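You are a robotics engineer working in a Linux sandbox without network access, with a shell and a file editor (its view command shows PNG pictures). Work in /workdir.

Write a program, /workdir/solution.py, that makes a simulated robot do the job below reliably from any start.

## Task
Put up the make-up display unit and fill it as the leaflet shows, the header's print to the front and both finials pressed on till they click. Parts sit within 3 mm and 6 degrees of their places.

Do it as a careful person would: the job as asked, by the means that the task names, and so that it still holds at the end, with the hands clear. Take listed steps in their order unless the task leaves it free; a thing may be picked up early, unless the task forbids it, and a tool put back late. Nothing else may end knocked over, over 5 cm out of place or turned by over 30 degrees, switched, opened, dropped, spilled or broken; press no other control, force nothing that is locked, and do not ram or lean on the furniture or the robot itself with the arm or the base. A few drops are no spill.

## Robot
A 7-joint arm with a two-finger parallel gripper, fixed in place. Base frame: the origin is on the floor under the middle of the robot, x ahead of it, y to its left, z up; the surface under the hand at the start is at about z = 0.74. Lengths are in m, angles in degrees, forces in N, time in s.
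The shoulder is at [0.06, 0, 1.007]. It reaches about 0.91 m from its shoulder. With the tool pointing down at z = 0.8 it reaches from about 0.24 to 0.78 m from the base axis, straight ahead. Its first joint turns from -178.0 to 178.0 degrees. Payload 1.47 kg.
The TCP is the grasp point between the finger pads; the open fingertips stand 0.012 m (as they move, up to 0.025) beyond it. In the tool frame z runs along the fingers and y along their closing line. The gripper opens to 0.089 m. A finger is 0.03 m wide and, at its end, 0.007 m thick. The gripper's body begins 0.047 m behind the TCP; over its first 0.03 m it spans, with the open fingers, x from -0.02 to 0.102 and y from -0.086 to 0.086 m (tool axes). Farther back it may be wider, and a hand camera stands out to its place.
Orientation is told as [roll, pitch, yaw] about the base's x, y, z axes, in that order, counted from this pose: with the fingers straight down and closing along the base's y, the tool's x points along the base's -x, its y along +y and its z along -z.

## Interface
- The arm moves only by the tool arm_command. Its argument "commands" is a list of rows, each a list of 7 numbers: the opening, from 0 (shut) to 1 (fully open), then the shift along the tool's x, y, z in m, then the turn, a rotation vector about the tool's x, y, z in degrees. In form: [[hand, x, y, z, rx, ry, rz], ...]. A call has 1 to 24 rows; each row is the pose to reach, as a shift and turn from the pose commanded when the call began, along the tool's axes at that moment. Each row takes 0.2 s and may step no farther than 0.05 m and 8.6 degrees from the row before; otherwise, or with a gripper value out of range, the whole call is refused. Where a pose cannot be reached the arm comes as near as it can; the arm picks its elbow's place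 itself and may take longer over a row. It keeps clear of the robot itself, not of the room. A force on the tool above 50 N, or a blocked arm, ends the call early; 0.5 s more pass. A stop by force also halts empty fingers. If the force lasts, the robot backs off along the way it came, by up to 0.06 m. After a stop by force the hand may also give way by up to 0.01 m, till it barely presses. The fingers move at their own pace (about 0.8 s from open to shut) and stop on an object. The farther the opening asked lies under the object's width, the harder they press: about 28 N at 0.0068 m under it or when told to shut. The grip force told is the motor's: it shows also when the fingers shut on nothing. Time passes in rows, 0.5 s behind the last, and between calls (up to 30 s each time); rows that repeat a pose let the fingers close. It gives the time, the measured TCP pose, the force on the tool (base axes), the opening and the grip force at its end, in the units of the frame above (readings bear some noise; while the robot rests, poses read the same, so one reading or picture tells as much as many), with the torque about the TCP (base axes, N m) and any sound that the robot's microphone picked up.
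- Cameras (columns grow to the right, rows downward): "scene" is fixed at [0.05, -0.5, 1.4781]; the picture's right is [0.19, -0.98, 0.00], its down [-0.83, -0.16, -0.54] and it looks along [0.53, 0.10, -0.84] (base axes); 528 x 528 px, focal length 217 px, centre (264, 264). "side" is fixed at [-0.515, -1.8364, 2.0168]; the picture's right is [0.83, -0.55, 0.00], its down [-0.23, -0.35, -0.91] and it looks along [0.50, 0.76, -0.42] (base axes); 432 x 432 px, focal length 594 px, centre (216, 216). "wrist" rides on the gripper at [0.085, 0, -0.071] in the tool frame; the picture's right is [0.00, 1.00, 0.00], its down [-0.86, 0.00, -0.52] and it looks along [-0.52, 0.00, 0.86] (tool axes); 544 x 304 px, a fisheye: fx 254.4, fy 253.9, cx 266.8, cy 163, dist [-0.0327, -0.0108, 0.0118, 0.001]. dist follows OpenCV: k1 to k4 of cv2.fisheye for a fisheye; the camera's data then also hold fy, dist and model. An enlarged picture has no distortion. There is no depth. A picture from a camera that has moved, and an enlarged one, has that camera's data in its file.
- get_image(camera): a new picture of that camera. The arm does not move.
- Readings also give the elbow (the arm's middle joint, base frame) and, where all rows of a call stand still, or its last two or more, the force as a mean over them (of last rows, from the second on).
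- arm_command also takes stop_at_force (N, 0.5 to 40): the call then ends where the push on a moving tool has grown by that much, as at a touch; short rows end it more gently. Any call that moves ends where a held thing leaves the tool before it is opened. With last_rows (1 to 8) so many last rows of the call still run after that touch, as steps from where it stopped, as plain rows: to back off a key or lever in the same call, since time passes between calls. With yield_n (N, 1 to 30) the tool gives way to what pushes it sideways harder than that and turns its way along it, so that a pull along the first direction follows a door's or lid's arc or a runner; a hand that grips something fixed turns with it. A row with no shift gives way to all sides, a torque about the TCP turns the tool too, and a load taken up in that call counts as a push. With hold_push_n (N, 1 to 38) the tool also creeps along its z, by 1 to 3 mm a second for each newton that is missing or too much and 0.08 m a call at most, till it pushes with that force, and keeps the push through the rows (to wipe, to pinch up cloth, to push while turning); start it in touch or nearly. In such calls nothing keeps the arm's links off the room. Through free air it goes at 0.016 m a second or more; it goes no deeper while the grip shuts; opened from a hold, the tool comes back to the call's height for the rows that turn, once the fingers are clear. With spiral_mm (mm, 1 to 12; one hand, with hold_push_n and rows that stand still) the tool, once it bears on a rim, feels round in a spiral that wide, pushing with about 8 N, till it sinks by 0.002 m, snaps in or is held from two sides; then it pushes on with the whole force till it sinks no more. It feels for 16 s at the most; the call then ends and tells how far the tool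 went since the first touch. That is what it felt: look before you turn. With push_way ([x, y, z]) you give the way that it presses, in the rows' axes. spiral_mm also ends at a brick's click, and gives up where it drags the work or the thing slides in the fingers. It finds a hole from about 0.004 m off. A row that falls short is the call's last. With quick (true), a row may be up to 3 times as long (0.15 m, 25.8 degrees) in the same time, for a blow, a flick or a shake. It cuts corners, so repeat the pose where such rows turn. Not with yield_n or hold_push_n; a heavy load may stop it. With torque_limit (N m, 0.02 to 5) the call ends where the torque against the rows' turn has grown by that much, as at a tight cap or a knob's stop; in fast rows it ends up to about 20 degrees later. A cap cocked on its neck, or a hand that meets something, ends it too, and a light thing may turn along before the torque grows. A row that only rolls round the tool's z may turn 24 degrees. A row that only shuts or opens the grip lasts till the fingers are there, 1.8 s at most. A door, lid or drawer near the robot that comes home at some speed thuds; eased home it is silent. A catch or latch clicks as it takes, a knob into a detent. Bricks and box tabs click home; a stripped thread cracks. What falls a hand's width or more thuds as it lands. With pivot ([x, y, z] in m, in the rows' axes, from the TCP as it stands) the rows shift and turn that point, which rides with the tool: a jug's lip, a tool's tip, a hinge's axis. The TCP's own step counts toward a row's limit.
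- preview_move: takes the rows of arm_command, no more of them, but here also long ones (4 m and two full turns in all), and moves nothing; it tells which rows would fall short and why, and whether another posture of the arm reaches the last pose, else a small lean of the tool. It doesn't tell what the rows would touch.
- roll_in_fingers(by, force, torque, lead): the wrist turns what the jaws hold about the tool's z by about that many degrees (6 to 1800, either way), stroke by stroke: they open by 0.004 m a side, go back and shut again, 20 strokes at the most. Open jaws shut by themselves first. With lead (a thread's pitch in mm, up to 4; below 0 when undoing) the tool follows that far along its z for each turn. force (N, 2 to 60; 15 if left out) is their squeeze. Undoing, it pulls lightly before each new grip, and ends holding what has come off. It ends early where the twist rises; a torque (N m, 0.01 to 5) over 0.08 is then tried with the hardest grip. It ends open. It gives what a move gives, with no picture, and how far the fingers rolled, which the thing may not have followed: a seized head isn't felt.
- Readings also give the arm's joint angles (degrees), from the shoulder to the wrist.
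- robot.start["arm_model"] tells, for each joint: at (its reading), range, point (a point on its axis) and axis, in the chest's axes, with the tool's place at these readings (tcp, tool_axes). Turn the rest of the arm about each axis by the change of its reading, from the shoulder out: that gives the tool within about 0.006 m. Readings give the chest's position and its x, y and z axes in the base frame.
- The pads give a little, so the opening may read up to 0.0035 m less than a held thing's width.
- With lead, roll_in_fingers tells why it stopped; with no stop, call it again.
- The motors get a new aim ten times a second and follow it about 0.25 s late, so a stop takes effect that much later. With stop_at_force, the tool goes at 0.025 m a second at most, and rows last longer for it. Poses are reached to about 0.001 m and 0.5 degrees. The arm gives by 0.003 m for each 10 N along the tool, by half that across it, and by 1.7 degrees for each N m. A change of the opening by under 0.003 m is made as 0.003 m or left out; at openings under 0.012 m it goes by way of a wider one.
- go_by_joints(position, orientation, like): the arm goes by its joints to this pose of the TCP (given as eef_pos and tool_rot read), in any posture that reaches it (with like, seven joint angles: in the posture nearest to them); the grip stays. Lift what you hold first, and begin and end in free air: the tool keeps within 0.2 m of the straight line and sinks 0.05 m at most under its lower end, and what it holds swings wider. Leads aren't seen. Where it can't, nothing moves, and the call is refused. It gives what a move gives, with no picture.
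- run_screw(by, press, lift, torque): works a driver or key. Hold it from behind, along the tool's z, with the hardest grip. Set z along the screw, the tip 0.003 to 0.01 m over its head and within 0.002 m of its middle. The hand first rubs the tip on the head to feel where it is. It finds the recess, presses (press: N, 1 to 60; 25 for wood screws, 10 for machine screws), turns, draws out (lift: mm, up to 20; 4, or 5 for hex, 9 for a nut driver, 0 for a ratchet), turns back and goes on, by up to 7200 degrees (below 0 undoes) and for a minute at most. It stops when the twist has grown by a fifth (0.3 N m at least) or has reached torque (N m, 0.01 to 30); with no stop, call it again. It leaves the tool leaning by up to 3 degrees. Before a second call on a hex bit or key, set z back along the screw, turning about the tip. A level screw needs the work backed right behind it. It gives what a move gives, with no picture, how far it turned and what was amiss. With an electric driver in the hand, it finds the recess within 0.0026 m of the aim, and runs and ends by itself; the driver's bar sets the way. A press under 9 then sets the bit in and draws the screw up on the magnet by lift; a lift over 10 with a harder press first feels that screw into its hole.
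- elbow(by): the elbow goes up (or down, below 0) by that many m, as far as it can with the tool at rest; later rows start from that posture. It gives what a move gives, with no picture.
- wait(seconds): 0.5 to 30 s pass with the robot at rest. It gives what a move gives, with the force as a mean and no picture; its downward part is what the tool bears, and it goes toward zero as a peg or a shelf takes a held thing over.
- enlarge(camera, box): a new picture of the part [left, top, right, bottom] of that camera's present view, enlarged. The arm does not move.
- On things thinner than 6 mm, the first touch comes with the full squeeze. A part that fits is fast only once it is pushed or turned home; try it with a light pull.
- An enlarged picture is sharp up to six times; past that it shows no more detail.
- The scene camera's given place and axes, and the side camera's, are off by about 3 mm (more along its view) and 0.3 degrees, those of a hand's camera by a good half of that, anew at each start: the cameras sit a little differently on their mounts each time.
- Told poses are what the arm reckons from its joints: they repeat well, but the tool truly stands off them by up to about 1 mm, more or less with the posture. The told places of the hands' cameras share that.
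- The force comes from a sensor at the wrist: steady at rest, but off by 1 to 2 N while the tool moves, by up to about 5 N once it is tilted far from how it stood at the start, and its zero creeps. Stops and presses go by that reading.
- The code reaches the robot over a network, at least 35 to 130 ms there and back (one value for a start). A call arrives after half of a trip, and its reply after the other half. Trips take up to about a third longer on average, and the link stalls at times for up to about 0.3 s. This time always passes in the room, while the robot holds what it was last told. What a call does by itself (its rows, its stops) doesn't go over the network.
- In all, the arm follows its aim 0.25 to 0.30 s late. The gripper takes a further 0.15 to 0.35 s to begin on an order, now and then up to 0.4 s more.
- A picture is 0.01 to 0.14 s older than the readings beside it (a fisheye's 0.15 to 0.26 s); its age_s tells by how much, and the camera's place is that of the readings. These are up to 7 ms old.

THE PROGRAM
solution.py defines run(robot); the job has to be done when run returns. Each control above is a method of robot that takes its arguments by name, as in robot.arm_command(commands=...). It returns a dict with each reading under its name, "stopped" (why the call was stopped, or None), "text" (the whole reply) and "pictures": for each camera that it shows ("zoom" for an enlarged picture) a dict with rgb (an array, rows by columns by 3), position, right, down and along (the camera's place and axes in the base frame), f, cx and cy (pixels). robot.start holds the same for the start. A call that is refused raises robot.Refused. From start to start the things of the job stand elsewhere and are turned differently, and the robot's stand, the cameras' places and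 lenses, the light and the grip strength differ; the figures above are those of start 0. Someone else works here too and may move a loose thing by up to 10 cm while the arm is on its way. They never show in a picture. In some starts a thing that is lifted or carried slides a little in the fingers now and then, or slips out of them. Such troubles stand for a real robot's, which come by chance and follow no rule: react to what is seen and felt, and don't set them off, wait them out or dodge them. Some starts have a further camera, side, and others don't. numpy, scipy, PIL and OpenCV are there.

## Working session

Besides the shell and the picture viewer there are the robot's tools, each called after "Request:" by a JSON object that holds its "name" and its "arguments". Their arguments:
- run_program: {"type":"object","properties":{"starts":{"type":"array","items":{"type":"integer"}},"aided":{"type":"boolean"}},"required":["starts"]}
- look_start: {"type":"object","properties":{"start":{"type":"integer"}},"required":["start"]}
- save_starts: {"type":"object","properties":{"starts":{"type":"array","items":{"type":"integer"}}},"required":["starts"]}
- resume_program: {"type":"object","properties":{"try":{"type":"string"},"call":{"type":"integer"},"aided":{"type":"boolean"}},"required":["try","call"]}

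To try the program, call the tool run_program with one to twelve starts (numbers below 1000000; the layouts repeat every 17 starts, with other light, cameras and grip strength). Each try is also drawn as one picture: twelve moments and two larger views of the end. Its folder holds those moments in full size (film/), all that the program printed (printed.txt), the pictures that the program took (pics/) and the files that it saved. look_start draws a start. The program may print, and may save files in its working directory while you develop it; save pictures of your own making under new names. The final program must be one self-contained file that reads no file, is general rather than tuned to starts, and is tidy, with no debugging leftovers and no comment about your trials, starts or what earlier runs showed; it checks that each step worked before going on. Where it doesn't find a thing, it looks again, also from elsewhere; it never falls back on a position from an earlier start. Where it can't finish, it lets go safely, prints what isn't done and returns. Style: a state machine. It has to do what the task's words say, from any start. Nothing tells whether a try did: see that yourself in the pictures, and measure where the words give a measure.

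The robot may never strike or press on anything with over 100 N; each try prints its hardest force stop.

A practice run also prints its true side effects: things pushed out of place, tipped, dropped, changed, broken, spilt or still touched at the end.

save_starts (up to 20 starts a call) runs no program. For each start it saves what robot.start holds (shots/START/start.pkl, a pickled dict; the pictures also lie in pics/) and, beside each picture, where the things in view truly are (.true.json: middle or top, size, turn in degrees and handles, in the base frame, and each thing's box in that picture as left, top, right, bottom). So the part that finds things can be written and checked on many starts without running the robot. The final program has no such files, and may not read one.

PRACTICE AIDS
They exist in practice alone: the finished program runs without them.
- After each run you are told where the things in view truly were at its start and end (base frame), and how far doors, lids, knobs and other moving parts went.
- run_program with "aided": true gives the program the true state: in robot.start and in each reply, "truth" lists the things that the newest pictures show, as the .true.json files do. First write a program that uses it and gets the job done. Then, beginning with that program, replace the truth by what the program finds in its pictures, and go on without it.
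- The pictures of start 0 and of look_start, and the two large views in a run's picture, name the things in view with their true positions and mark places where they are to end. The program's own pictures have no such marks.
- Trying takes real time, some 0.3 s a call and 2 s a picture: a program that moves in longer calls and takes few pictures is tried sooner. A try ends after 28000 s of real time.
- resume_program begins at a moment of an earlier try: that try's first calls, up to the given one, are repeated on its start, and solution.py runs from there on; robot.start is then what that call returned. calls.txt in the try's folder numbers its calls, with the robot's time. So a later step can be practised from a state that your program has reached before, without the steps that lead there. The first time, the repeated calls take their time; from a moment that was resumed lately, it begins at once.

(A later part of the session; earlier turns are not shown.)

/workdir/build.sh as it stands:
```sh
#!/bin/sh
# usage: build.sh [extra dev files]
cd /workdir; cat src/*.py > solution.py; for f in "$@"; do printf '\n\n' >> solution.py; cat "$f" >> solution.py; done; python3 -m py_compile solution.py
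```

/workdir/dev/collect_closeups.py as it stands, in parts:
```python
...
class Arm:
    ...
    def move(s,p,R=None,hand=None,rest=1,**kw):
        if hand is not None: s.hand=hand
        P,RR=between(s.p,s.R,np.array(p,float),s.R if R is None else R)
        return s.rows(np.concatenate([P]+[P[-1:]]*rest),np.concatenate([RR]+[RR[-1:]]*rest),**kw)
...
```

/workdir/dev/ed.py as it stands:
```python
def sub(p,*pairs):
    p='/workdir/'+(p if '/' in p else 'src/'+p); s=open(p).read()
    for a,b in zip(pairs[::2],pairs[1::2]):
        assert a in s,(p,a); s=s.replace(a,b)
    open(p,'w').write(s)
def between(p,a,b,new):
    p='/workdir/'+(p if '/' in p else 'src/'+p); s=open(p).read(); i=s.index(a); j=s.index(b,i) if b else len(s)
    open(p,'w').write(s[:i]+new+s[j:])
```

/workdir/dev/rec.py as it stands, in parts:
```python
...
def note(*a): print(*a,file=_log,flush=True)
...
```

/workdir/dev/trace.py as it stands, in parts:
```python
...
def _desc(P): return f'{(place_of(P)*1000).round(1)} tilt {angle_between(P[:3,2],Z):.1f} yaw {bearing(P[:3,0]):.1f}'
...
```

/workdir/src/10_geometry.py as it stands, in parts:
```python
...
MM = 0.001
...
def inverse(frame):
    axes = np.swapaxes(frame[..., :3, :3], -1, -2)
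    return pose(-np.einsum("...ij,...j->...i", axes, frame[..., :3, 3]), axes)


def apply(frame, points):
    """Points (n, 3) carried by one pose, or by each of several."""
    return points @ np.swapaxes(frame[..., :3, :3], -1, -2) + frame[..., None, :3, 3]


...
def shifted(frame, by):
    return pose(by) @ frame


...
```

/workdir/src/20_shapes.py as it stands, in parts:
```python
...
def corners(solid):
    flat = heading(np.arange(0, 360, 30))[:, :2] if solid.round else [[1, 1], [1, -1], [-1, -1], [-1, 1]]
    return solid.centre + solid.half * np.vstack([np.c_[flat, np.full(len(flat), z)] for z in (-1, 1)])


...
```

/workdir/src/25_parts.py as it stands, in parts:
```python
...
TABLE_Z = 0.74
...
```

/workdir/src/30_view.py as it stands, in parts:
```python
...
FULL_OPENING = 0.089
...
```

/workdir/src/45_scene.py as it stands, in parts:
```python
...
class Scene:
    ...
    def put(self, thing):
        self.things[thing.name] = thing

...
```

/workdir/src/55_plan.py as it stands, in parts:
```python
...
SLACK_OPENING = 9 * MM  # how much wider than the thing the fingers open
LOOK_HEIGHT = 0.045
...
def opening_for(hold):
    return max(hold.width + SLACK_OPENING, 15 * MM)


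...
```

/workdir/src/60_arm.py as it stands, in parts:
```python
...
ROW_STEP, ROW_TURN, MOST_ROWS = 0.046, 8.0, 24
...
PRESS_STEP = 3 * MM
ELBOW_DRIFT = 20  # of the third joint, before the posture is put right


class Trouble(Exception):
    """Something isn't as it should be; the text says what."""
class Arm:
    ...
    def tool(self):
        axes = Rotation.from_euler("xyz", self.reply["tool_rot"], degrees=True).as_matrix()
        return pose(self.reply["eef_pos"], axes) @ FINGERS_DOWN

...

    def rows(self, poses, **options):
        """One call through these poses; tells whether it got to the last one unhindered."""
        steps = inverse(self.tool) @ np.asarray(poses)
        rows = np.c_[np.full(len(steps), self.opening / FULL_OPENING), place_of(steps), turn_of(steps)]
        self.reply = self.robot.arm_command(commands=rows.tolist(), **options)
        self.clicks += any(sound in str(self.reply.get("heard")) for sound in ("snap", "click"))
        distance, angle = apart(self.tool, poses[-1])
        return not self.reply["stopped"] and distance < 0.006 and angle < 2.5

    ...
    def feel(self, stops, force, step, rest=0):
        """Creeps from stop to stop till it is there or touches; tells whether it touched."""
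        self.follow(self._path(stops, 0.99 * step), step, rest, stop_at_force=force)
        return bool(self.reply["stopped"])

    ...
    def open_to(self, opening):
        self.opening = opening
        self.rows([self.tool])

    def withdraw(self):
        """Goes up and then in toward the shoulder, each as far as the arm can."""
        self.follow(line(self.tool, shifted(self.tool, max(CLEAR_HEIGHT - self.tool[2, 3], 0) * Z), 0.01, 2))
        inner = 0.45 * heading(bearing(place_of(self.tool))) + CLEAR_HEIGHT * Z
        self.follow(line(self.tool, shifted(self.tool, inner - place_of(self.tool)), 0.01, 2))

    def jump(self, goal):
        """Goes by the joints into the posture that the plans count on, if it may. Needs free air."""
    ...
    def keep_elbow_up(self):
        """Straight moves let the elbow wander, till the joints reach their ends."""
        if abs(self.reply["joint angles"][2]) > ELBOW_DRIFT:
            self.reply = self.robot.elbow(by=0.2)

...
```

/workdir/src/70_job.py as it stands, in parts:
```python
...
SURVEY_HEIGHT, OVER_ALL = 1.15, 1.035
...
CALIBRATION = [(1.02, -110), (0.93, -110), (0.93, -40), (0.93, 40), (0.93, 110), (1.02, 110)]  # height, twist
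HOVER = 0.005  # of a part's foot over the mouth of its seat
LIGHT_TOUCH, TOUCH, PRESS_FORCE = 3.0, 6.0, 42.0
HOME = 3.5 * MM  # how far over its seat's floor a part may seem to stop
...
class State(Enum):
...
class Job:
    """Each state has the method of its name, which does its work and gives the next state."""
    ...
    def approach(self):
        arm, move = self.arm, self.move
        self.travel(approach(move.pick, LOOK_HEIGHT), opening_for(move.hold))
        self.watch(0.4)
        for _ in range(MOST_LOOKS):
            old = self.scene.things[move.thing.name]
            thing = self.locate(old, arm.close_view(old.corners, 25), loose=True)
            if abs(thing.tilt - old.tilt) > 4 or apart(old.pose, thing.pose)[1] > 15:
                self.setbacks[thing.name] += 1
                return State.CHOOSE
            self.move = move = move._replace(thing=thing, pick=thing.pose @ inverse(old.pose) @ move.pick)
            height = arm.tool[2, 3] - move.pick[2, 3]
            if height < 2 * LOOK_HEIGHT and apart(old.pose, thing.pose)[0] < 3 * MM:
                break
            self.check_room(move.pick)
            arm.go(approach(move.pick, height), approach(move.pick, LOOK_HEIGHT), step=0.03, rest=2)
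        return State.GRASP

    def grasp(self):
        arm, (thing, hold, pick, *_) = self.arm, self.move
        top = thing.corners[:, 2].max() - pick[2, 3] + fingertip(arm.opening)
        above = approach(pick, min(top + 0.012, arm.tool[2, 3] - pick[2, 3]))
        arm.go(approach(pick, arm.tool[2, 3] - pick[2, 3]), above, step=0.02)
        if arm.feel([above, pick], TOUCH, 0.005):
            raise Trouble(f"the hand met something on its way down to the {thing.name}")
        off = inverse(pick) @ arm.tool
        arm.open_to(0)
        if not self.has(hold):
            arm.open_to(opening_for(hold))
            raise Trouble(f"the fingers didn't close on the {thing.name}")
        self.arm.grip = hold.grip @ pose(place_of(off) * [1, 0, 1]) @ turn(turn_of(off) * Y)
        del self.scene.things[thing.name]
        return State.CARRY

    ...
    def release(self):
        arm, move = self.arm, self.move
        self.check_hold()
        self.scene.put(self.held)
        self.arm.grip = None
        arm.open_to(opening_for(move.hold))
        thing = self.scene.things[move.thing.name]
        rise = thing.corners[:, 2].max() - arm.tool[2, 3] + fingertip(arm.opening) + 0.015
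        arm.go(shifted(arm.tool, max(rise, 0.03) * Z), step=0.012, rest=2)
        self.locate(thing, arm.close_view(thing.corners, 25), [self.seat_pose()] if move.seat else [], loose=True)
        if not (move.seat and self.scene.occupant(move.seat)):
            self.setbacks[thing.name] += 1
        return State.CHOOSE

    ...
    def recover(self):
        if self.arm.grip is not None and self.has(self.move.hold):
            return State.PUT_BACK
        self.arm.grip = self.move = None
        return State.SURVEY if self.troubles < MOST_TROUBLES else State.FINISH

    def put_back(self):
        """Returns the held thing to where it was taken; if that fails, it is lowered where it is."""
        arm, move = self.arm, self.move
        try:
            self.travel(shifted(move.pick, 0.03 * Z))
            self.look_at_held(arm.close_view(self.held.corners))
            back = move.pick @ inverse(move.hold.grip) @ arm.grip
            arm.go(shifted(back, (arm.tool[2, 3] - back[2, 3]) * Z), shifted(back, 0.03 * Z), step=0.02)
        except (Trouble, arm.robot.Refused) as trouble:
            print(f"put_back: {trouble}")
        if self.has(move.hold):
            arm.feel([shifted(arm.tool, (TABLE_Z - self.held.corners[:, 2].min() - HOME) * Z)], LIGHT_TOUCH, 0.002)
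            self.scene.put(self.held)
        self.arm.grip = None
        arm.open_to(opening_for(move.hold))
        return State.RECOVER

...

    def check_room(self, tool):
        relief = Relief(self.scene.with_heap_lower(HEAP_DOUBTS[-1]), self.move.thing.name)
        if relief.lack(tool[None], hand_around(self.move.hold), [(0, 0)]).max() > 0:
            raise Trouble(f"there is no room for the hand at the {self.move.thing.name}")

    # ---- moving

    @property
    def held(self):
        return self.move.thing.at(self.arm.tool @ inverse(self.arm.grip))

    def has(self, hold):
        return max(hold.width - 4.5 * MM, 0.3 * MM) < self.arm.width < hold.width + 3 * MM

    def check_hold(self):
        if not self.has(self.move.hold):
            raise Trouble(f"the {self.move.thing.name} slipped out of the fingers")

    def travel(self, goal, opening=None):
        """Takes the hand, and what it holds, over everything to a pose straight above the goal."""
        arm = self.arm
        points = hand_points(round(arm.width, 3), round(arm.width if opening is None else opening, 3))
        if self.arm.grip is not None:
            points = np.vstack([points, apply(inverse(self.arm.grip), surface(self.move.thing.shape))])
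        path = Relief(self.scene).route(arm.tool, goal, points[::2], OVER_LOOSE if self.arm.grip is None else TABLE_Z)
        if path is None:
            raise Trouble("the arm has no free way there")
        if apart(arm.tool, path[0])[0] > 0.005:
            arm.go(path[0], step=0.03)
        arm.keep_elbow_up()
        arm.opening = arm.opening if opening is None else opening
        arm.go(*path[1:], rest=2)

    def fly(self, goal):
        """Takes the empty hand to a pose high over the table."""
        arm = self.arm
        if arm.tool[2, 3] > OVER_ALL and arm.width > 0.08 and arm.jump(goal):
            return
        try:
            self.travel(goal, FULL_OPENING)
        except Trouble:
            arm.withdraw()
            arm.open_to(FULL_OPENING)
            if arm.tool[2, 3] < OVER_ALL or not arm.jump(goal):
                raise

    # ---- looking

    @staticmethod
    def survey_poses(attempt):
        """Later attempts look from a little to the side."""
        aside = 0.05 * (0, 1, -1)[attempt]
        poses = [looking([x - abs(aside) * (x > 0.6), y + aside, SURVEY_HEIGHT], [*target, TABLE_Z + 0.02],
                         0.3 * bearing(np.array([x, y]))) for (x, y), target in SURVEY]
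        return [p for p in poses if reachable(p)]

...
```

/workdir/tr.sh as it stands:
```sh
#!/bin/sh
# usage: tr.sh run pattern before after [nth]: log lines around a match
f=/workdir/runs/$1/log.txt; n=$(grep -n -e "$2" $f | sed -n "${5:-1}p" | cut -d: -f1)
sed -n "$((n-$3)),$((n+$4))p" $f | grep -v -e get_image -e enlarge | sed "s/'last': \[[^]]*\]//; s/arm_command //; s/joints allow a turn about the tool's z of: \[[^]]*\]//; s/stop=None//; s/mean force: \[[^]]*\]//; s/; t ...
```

View /workdir/v/a.png

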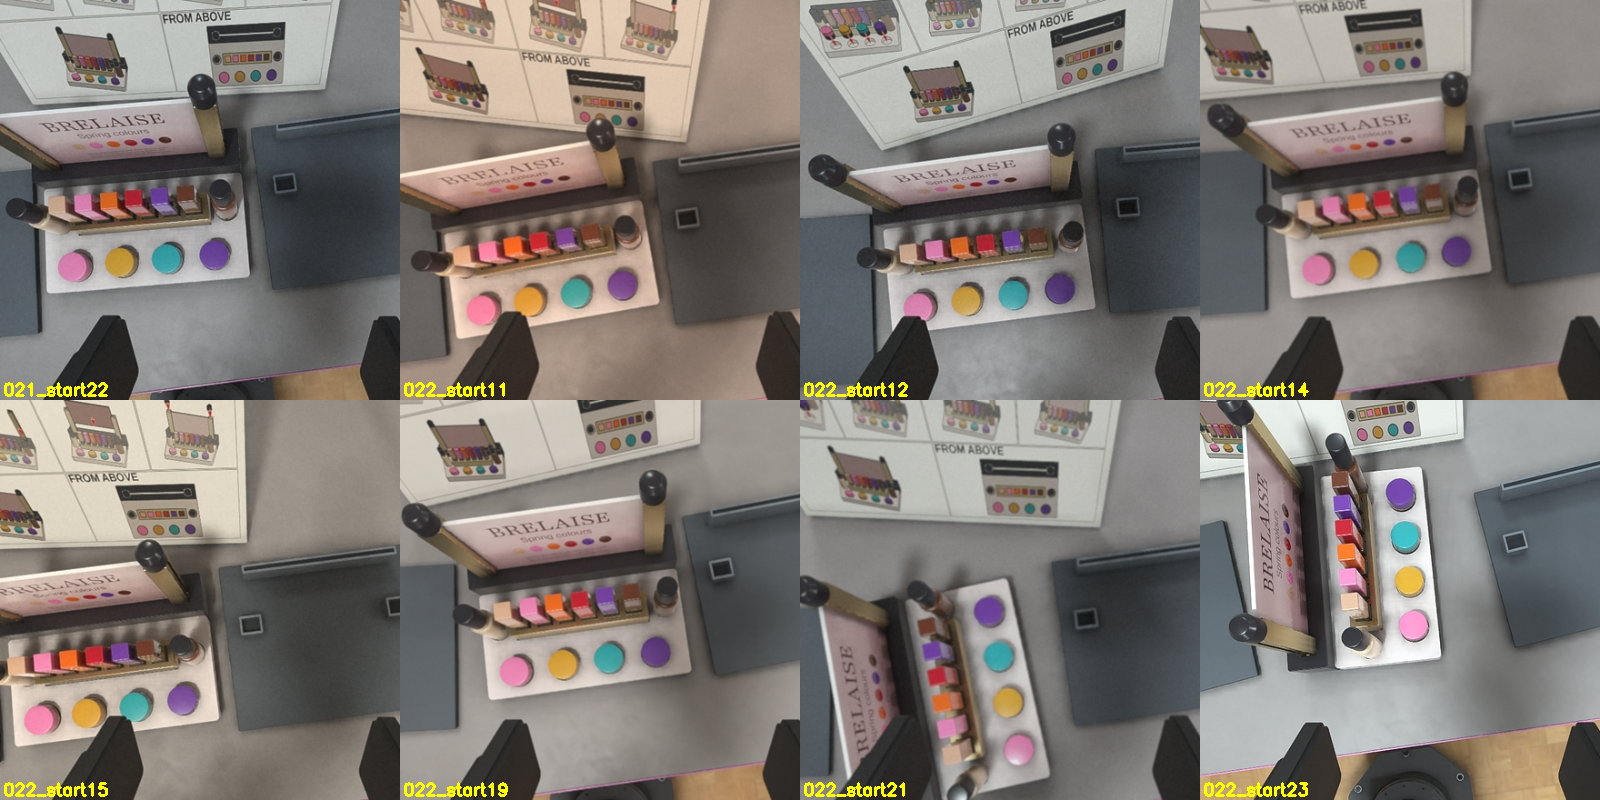

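```bash
cd /workdir && W=170 ./tr.sh 022_start11 TROUBLE 0 4 2; grep "^#\|plan" runs/022_start19/log.txt | grep -v "get_image\|enlarge" | awk '/plan/{print; next} {n=substr($1,2)+0; if(n>=150&&n<=226) print}' | sed "s/'last': \[[^]]*\]//; s/arm_command //; s/joints allow.*//; s/F\[[^]]*\]//; s/stop=None//; s/'stop_at_force': //; s/'position.*like.*}//" | cut -c1-150 | awk '/plan/{p=$0; next} {if(p)print p; p=""; print}' | head -64
```

```text
!! TROUBLE the pink pot slipped out of the fingers
== recover after #354 pink pot
== survey after #354 
#355 {'n': 2, } -> t520.6 p[0.3839, -0.4539, 0.817] r[0.1, 0.0, 127.2] F[-0.6, 0.1, -0.3] w0.0 q[-47, 27, -8, 107, 5, 46, -5] stop=stopped in row 1: the held thing left t
#356 {'n': 8, } -> t522.8 p[0.3832, -0.4533, 1.1006] r[0.1, 0.1, 127.2] F[0.2, 0.6, 0.2] w0.0 q[-46, 18, -11, 73, 3, 90, -4]
   plan purple lipstick -> purple lipstick mark 9.6 lean 15 w 0.019 grip [-0. 14. 62.] q7 -13/53 cpu 0.8
#150 {'n': 7, } -> t228.4 p[0.5275, -0.1762, 0.8736] r[0.1, -14.8, 89.8]  w0.0281 q[-154, -30, 120, 109, 41, 70, 38]  | mean force: [-0.01, -0.69, -0.
   plan brown lipstick -> brown lipstick mark 9.6 lean 15 w 0.019 grip [-0. 14. 62.] q7 -26/51 cpu 0.7
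#152 {'n': 1, } -> t230.1 p[0.5278, -0.1755, 0.8827] r[0.0, -14.8, 89.8]  w0.0281 q[-153, -29, 119, 109, 40, 71, 39]  | 
#153 elbow {'by': 0.2} -> t231.2 p[0.528, -0.1756, 0.8826] r[0.1, -14.8, 89.9]  w0.0281 q[-169, -20, 139, 110, 29, 65, 46]  | out of reach, approached
#154 {'n': 22, } -> t236.2 p[0.508, 0.2819, 0.8736] r[-0.1, -14.9, -114.0]  w0.0281 q[-120, -30, 150, 96, 6, 71, -37]  | mean force: [0.02, -0.16, -0.
#157 {'n': 1, } -> t237.2 p[0.5082, 0.2823, 0.8586] r[-0.1, -14.9, -114.0]  w0.0281 q[-120, -31, 150, 96, 7, 69, -37]  | 
#158 {6.0, 'n': 11, } -> t240.0 p[0.508, 0.2811, 0.8093] r[0.0, -14.9, -114.5]  w0.0281 q[-121, -35, 151, 99, 9, 63, -38]  | 
#159 {'n': 1, } -> t241.3 p[0.508, 0.2811, 0.8093] r[0.0, -14.9, -114.5]  w0.0188 q[-121, -35, 151, 99, 9, 63, -38]  | mean force: [0.02, -0.49, -1.03
#160 {'n': 4, } -> t242.7 p[0.5085, 0.282, 0.8348] r[0.0, -14.9, -114.5]  w0.0188 q[-120, -33, 150, 98, 9, 66, -38]  | 
#161 elbow {'by': 0.2} -> t243.9 p[0.5081, 0.2813, 0.8347] r[-0.1, -14.9, -114.5]  w0.0188 q[-132, -30, 164, 98, 0, 66, -32]  | out of reach, approach
#162 {'n': 23, } -> t249.1 p[0.5285, -0.2032, 0.9179] r[-0.2, -14.7, 90.4]  w0.0188 q[-160, -26, 123, 103, 35, 75, 40]  | mean force: [0.01, -0.61, -1
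#165 {'n': 1, } -> t250.6 p[0.5278, -0.2053, 0.918] r[-0.2, -14.7, 89.6]  w0.0188 q[-159, -27, 121, 103, 36, 75, 40]  | 
#166 {6.0, 'n': 16, } -> t254.3 p[0.5264, -0.2044, 0.8531] r[-0.1, -14.7, 89.7]  w0.0188 q[-161, -33, 124, 108, 42, 69, 35]  | mean force: [0.1, -0.33
#168 {'n': 1, } -> t255.2 p[0.5281, -0.2037, 0.8567] r[-0.2, -14.7, 89.7]  w0.0188 q[-160, -33, 123, 107, 42, 70, 35]  | 
#169 {6.0, 'n': 3, } -> t256.4 p[0.5272, -0.2037, 0.8515] r[-0.1, -14.7, 89.7]  w0.0188 q[-161, -32, 125, 108, 42, 68, 35]  | mean force: [0.12, -0.58
#171 {6.0, 'n': 17, } -> t260.8 p[0.528, -0.2036, 0.8223] r[-0.1, -14.7, 90.1]  w0.0188 q[-160, -38, 124, 108, 47, 68, 31] stop=stopped in row 17: the
#172 {'n': 1, } -> t262.0 p[0.528, -0.2036, 0.8222] r[-0.1, -14.7, 90.1]  w0.0281 q[-160, -38, 124, 108, 47, 68, 31]  | mean force: [-0.17, -0.67, -0.
#173 {'n': 7, } -> t264.0 p[0.5282, -0.2031, 0.8733] r[-0.1, -14.7, 90.1]  w0.0281 q[-157, -33, 119, 106, 43, 73, 34]  | mean force: [-0.13, -0.55, -0
   plan beige lipstick -> None mark 5.1 lean 75 w 0.0185 grip [  0. -21.  33.] q7 -10/144 cpu 1.1
#175 {'n': 1, } -> t265.9 p[0.5279, -0.2027, 0.8819] r[-0.2, -14.7, 90.2]  w0.0281 q[-157, -33, 118, 106, 42, 74, 35]  | 
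#176 elbow {'by': 0.2} -> t267.1 p[0.5276, -0.2037, 0.8815] r[-0.1, -14.7, 90.1]  w0.0281 q[-170, -24, 136, 107, 32, 68, 42]  | out of reach, approach
#177 {'n': 19, } -> t271.4 p[0.6917, 0.141, 0.873] r[0.4, -13.0, -156.0]  w0.0281 q[-154, -62, 146, 42, 25, 94, -20]  | mean force: [0.11, -0.54, -1.0
#180 {'n': 4, } -> t273.0 p[0.6915, 0.1415, 0.8134] r[0.4, -13.6, -155.5]  w0.0281 q[-152, -65, 145, 47, 27, 88, -21]  | mean force: [0.01, -0.34, -1.
#182 {'n': 1, } -> t274.0 p[0.6896, 0.1416, 0.7943] r[-0.1, -14.6, -155.4]  w0.0281 q[-152, -67, 145, 46, 28, 88, -21]  | 
#183 {6.0, 'n': 6, } -> t275.8 p[0.6908, 0.1414, 0.7696] r[-0.1, -14.7, -155.4]  w0.0281 q[-152, -69, 145, 46, 28, 86, -21]  | 
#184 {'n': 1, } -> t277.0 p[0.6909, 0.1413, 0.7701] r[0.4, -14.2, -155.5]  w0.0191 q[-152, -68, 145, 48, 28, 85, -22]  | mean force: [0.03, -0.43, -0.
#185 {'n': 4, } -> t278.4 p[0.691, 0.1416, 0.7944] r[0.3, -14.3, -155.5]  w0.0191 q[-152, -67, 144, 46, 28, 87, -22]  | 
#186 {'n': 1, } -> t279.2 p[0.691, 0.1416, 0.7997] r[0.3, -14.3, -155.5]  w0.0191 q[-152, -67, 144, 46, 28, 88, -22]  | 
#187 elbow {'by': 0.2} -> t280.5 p[0.691, 0.1415, 0.7994] r[0.3, -14.4, -155.5]  w0.0191 q[-152, -67, 145, 46, 27, 88, -21]  | out of reach, approache
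#188 {'n': 23, } -> t285.7 p[0.468, 0.3267, 0.8025] r[1.0, 74.7, 110.9]  w0.0188 q[-82, -92, 107, 71, 13, 93, 108]  | mean force: [-0.22, 0.33, -1.3] 
#191 {'n': 1, } -> t286.6 p[0.4684, 0.325, 0.8028] r[1.0, 74.7, 110.9]  w0.0188 q[-81, -92, 107, 71, 13, 93, 108]  | 
#192 {6.0, 'n': 3, } -> t287.8 p[0.4677, 0.3262, 0.7892] r[1.1, 74.7, 110.9]  w0.0188 q[-82, -93, 107, 70, 14, 93, 109]  | 
#193 {3.0, 'n': 8, } -> t290.0 p[0.4676, 0.3268, 0.7815] r[1.0, 74.7, 110.9]  w0.0188 q[-82, -94, 108, 69, 14, 93, 109] stop=stopped in row 8: the for
#194 {'n': 1, } -> t291.2 p[0.4676, 0.3269, 0.7815] r[1.0, 74.7, 110.9]  w0.0281 q[-82, -94, 108, 69, 14, 93, 109]  | mean force: [-0.03, -0.01, -0.76
#195 {'n': 9, } -> t293.6 p[0.4676, 0.3261, 0.8609] r[1.0, 74.7, 110.9]  w0.0281 q[-79, -88, 103, 74, 11, 94, 103]  | mean force: [-0.09, 0.04, -1.09]
   plan beige lipstick -> beige lipstick mark 10.5 lean 0 w 0.019 grip [ 0.  0. 67.] q7 16/-96 cpu 0.5
#197 {'n': 1, } -> t295.0 p[0.4678, 0.3256, 0.8749] r[1.0, 74.7, 110.9]  w0.0281 q[-79, -87, 102, 75, 11, 94, 102]  | 
#198 elbow {'by': 0.2} -> t296.7 p[0.4667, 0.3267, 0.8748] r[1.1, 74.7, 111.3]  w0.0281 q[-105, -56, 158, 73, -38, 103, 132]  | out of reach, approach
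#199 {'n': 17, } -> t300.6 p[0.4753, 0.3063, 0.8697] r[0.2, 0.3, -160.2]  w0.0281 q[-117, -17, 152, 115, 10, 50, 10]  | mean force: [0.03, -0.38, -1.0
#202 {'n': 1, } -> t301.6 p[0.4746, 0.3071, 0.8583] r[-0.1, -0.1, -159.7]  w0.0281 q[-117, -18, 152, 115, 11, 49, 8]  | 
#203 {6.0, 'n': 9, } -> t304.0 p[0.4741, 0.3079, 0.8153] r[-0.1, -0.1, -159.7]  w0.0281 q[-114, -24, 149, 116, 18, 44, 4]  | 
#204 {'n': 1, } -> t305.4 p[0.474, 0.3078, 0.8152] r[-0.1, -0.1, -159.7]  w0.0188 q[-114, -24, 149, 116, 18, 44, 4]  | mean force: [-0.03, -0.45, -0.6
#205 {'n': 4, } -> t306.8 p[0.4744, 0.3081, 0.8401] r[0.2, -0.4, -159.6]  w0.0188 q[-112, -21, 147, 115, 15, 48, 6]  | 
#206 elbow {'by': 0.2} -> t307.7 p[0.4744, 0.3082, 0.8401] r[0.2, -0.4, -159.6]  w0.0188 q[-112, -22, 147, 115, 15, 48, 6]  | out of reach, approached
#207 {'n': 11, } -> t310.5 p[0.5276, -0.0502, 0.9214] r[0.2, 0.2, -90.1]  w0.0188 q[-138, -4, 132, 122, 4, 56, -99]  | mean force: [-0.02, -0.83, -1.0
#210 {'n': 1, } -> t311.5 p[0.527, -0.0488, 0.9214] r[0.2, 0.2, -90.1]  w0.0188 q[-138, -4, 132, 122, 4, 56, -99]  | 
#211 {6.0, 'n': 15, } -> t315.1 p[0.5273, -0.05, 0.8585] r[0.2, 0.2, -90.1]  w0.0188 q[-141, -12, 134, 126, 12, 46, -105]  | mean force: [0.2, -0.7, -
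#213 {6.0, 'n': 17, } -> t319.6 p[0.5266, -0.0493, 0.8285] r[0.2, 0.2, -89.6]  w0.0188 q[-142, -16, 135, 127, 17, 42, -109] stop=stopped in row 17: th
#214 {'n': 1, } -> t320.7 p[0.5266, -0.0493, 0.8285] r[0.2, 0.2, -89.6]  w0.0281 q[-142, -16, 135, 127, 17, 42, -109]  | mean force: [0.25, -0.53, -0.
#215 {'n': 6, } -> t322.5 p[0.5269, -0.0491, 0.8732] r[0.2, 0.2, -89.6]  w0.0281 q[-138, -10, 131, 125, 11, 48, -104]  | mean force: [-0.05, -0.64, -0
   plan light bottle -> light bottle mark 12.6 lean 0 w 0.022600000000000002 grip [ 0.  0. 88.] q7 -4/74 cpu 1.2
#217 {'n': 1, } -> t324.7 p[0.5268, -0.0493, 0.8798] r[0.2, 0.2, -89.6]  w0.0281 q[-138, -9, 130, 125, 10, 49, -104]  | 
#218 elbow {'by': 0.2} -> t325.6 p[0.5268, -0.0492, 0.8794] r[0.2, 0.2, -89.6]  w0.0281 q[-138, -9, 130, 125, 10, 49, -104]  | out of reach, approache
#219 {'n': 18, } -> t329.6 p[0.5791, -0.3788, 0.9049] r[0.1, 0.3, 150.9]  w0.032 q[-175, -70, 94, 70, 70, 93, -36]  | out of reach, approached as far 
#220 {'n': 1, } -> t330.5 p[0.5794, -0.3781, 0.912] r[0.1, 0.3, 150.9]  w0.032 q[-175, -69, 93, 70, 70, 94, -36]  | out of reach, approached as far as
#221 {'n': 1, } -> t331.3 p[0.5794, -0.3777, 0.9171] r[0.1, 0.3, 151.4]  w0.032 q[-176, -69, 93, 69, 69, 94, -36]  | 
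#222 elbow {'by': 0.2} -> t332.1 p[0.5793, -0.3778, 0.9168] r[0.1, 0.3, 151.4]  w0.032 q[-176, -69, 93, 69, 69, 94, -36]  | out of reach, approached a
#223 {'n': 6, } -> t333.6 p[0.5897, -0.3746, 0.9372] r[0.0, 2.6, 154.2]  w0.0888 q[-175, -67, 93, 69, 70, 94, -38]  | out of reach, approached as far 
#224 {'n': 5, } -> t334.4 p[0.5908, -0.3746, 0.9433] r[0.0, 2.7, 154.5]  w0.0888 q[-175, -67, 93, 68, 69, 94, -38]  | out of reach, approached as far 
#225 {'n': 8, } -> t336.6 p[0.38, -0.2398, 1.1002] r[0.1, 2.9, 154.6]  w0.0888 q[-134, -58, 54, 109, 48, 106, -55]  | 
#226 {'n': 1, } -> t337.3 p[0.3803, -0.2401, 1.1] r[0.0, 2.7, 154.6]  w0.0888 q[-134, -58, 54, 109, 48, 106, -55]  | mean force: [-0.04, -0.84, -0.98]
```

```bash
cd /workdir && cat > dev/q3.py <<'E'
import sys,glob,re
for r in sorted(sum((glob.glob('/workdir/runs/'+g) for g in sys.argv[1:]),[])):
    L=[(int(m[1]),eval(m[2])) for l in open(r+'/log.txt') if (m:=re.match(r'#(\d+).* q(\[[^]]*\])',l))]
    big=[(n,q[1],q[2]) for n,q in L if abs(q[2])>40]
    print(r[-11:],'max q3',max(abs(q[2]) for _,q in L),'min q6',min(q[5] for _,q in L),'max|q5|',max(abs(q[4]) for _,q in L),'max|q7|',max(abs(q[6]) for _,q in L),len(big),big[:4])
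E
python3 dev/q3.py '02*' | grep -v " 0 \[\]$"
```

```text
/020_start3 max q3 58 min q6 23 max|q5| 70 max|q7| 140 1 [(1, -43, 58)]
/020_start4 max q3 110 min q6 15 max|q5| 54 max|q7| 157 11 [(1, -31, -77), (29, -29, 47), (44, -21, 71), (47, -13, 92)]
/020_start7 max q3 69 min q6 22 max|q5| 86 max|q7| 133 34 [(29, 11, 41), (31, 11, 41), (32, 15, 42), (34, 15, 42)]
/020_start8 max q3 66 min q6 15 max|q5| 80 max|q7| 136 14 [(1, -36, -57), (205, 75, 63), (208, 76, 63), (209, 77, 63)]
/020_start9 max q3 51 min q6 29 max|q5| 54 max|q7| 139 13 [(252, 63, 48), (255, 63, 48), (256, 64, 47), (257, 64, 47)]
021_start12 max q3 55 min q6 34 max|q5| 38 max|q7| 144 1 [(1, -40, -55)]
021_start13 max q3 56 min q6 26 max|q5| 54 max|q7| 142 3 [(1, -32, -56), (155, 22, 42), (371, 37, -41)]
021_start15 max q3 48 min q6 34 max|q5| 38 max|q7| 148 1 [(1, -48, -48)]
021_start16 max q3 56 min q6 24 max|q5| 46 max|q7| 138 8 [(1, -32, -56), (132, 68, 41), (135, 68, 41), (136, 69, 41)]
021_start18 max q3 69 min q6 26 max|q5| 86 max|q7| 159 5 [(1, -34, -69), (32, 14, 49), (34, 14, 49), (35, 18, 46)]
021_start19 max q3 48 min q6 34 max|q5| 38 max|q7| 129 1 [(1, -42, 48)]
021_start22 max q3 84 min q6 -16 max|q5| 54 max|q7| 134 27 [(1, -43, 58), (32, 2, 53), (34, 2, 53), (35, 8, 51)]
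021_start23 max q3 58 min q6 34 max|q5| 38 max|q7| 138 1 [(1, -27, -58)]
022_start11 max q3 41 min q6 26 max|q5| 81 max|q7| 143 1 [(199, 63, -41)]
022_start12 max q3 55 min q6 26 max|q5| 81 max|q7| 144 6 [(1, -40, -55), (226, 37, -51), (229, 38, -50), (230, 41, -49)]
022_start14 max q3 43 min q6 28 max|q5| 39 max|q7| 131 4 [(44, 8, 43), (46, 8, 43), (47, 3, 42), (49, 3, 42)]
022_start15 max q3 62 min q6 26 max|q5| 82 max|q7| 148 20 [(1, -48, -48), (100, -4, 57), (103, 8, 55), (104, 16, 48)]
022_start19 max q3 166 min q6 27 max|q5| 70 max|q7| 132 131 [(1, -42, 48), (44, 7, 41), (46, 7, 41), (50, -26, 81)]
022_start23 max q3 58 min q6 30 max|q5| 58 max|q7| 138 4 [(1, -27, -58), (68, 37, 41), (74, 40, 41), (75, 38, 42)]
```

```bash
cd /workdir && python3 - <<'E'
exec(open('dev/ed.py').read())
sub('60_arm.py','''ELBOW_DRIFT = 20  # of the third joint, before the posture is put right
''','''ELBOW_DRIFT, WOUND_UP = 20, 70  # of the third joint: from where the elbow is raised, and where that won't do
''','''    def rows(self, poses, **options):''','''    @property
    def drift(self):
        """Straight moves let the elbow wander, till the joints reach their ends."""
        return abs(self.reply["joint angles"][2])

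    def rows(self, poses, **options):''','''        """Straight moves let the elbow wander, till the joints reach their ends."""
        if abs(self.reply["joint angles"][2]) > ELBOW_DRIFT:''','''        if self.drift > ELBOW_DRIFT:''')
sub('70_job.py','''        arm, move = self.arm, self.move
        self.travel(approach(move.pick, LOOK_HEIGHT), opening_for(move.hold))
''','''        arm, move = self.arm, self.move
        if arm.drift > WOUND_UP:
            self.fly_anew(self.survey_poses(0)[2])
        self.travel(approach(move.pick, LOOK_HEIGHT), opening_for(move.hold))
''','''        except Trouble:
            arm.withdraw()
            arm.open_to(FULL_OPENING)
            if arm.tool[2, 3] < OVER_ALL or not arm.jump(goal):
                raise
''','''        except Trouble:
            if not self.fly_anew(goal):
                raise

    def fly_anew(self, goal):
        """The same from any posture, which is put right on the way; tells whether it could."""
        self.arm.withdraw()
        self.arm.open_to(FULL_OPENING)
        return self.arm.tool[2, 3] > OVER_ALL and self.arm.jump(goal)
''','''        if self.arm.grip is not None and self.has(self.move.hold):
            return State.PUT_BACK
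''','''        if self.arm.grip is not None:
            self.arm.open_to(0)
            if self.arm.width > SHUT:
                return State.PUT_BACK
''','''        if self.has(move.hold):
            arm.feel([shifted(arm.tool, (TABLE_Z - self.held.corners[:, 2].min() - HOME) * Z)], LIGHT_TOUCH, 0.002)
            self.scene.put(self.held)
        self.arm.grip = None
        arm.open_to(opening_for(move.hold))
''','''        if arm.width > SHUT:
            arm.feel([shifted(arm.tool, (TABLE_Z - self.held.corners[:, 2].min() - HOME) * Z)], LIGHT_TOUCH, 0.002)
            self.scene.put(self.held)
        arm.grip = None
        arm.open_to(max(arm.width, move.hold.width) + SLACK_OPENING)
''','max(hold.width - 4.5 * MM, 0.3 * MM)','max(hold.width - 4.5 * MM, SHUT)','''HOVER = 0.005 ''','''SHUT = 0.3 * MM  # what the opening reads at the most with nothing between the fingers
HOVER = 0.005 ''','self.arm.grip = hold.grip @','arm.grip = hold.grip @','''        self.scene.put(self.held)
        self.arm.grip = None
''','''        self.scene.put(self.held)
        arm.grip = None
''','''        if self.arm.grip is not None:
            points = np.vstack([points, apply(inverse(self.arm.grip)''','''        if arm.grip is not None:
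            points = np.vstack([points, apply(inverse(arm.grip)''','OVER_LOOSE if self.arm.grip is None','OVER_LOOSE if arm.grip is None')
E
cat > dev/inject.py <<'E'
# practice only: lets go of some things on the way
import random as _random
_rng=_random.Random(); _dropped=set(); _DROP=dict(lipstick=.4,pot=.4,bottle=.4,finial=.5,post=.3,rail=.3,header=.0)
_travel=Job.travel
def travel(self,goal,opening=None):
    arm=self.arm
    if arm.grip is None or self.move.thing.name in _dropped: return _travel(self,goal,opening)
    _dropped.add(self.move.thing.name)
    if _rng.random()>_DROP[self.move.thing.kind]: return _travel(self,goal,opening)
    go=arm.go
    def dropgo(*stops,rest=0,step=ROW_STEP):
        if not rest: return go(*stops,rest=rest,step=step)
        f=_rng.random(); k=max(1,int(f*len(stops))); go(*stops[:k]); arm.opening=min(arm.width+0.012,0.088)
        note(f'@@ DROP {self.move.thing.name} at {f:.2f} {_desc(self.held.pose)}'); arm.rows([arm.tool]*3); arm.open_to(0); raise Trouble('(practice drop) '+self.move.thing.name)
    arm.go=dropgo
    try: _travel(self,goal,opening)
    finally: del arm.go
Job.travel=travel
MOST_TROUBLES=40
E
./build.sh dev/rec.py dev/trace.py dev/inject.py
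```

```text
(no output)
```

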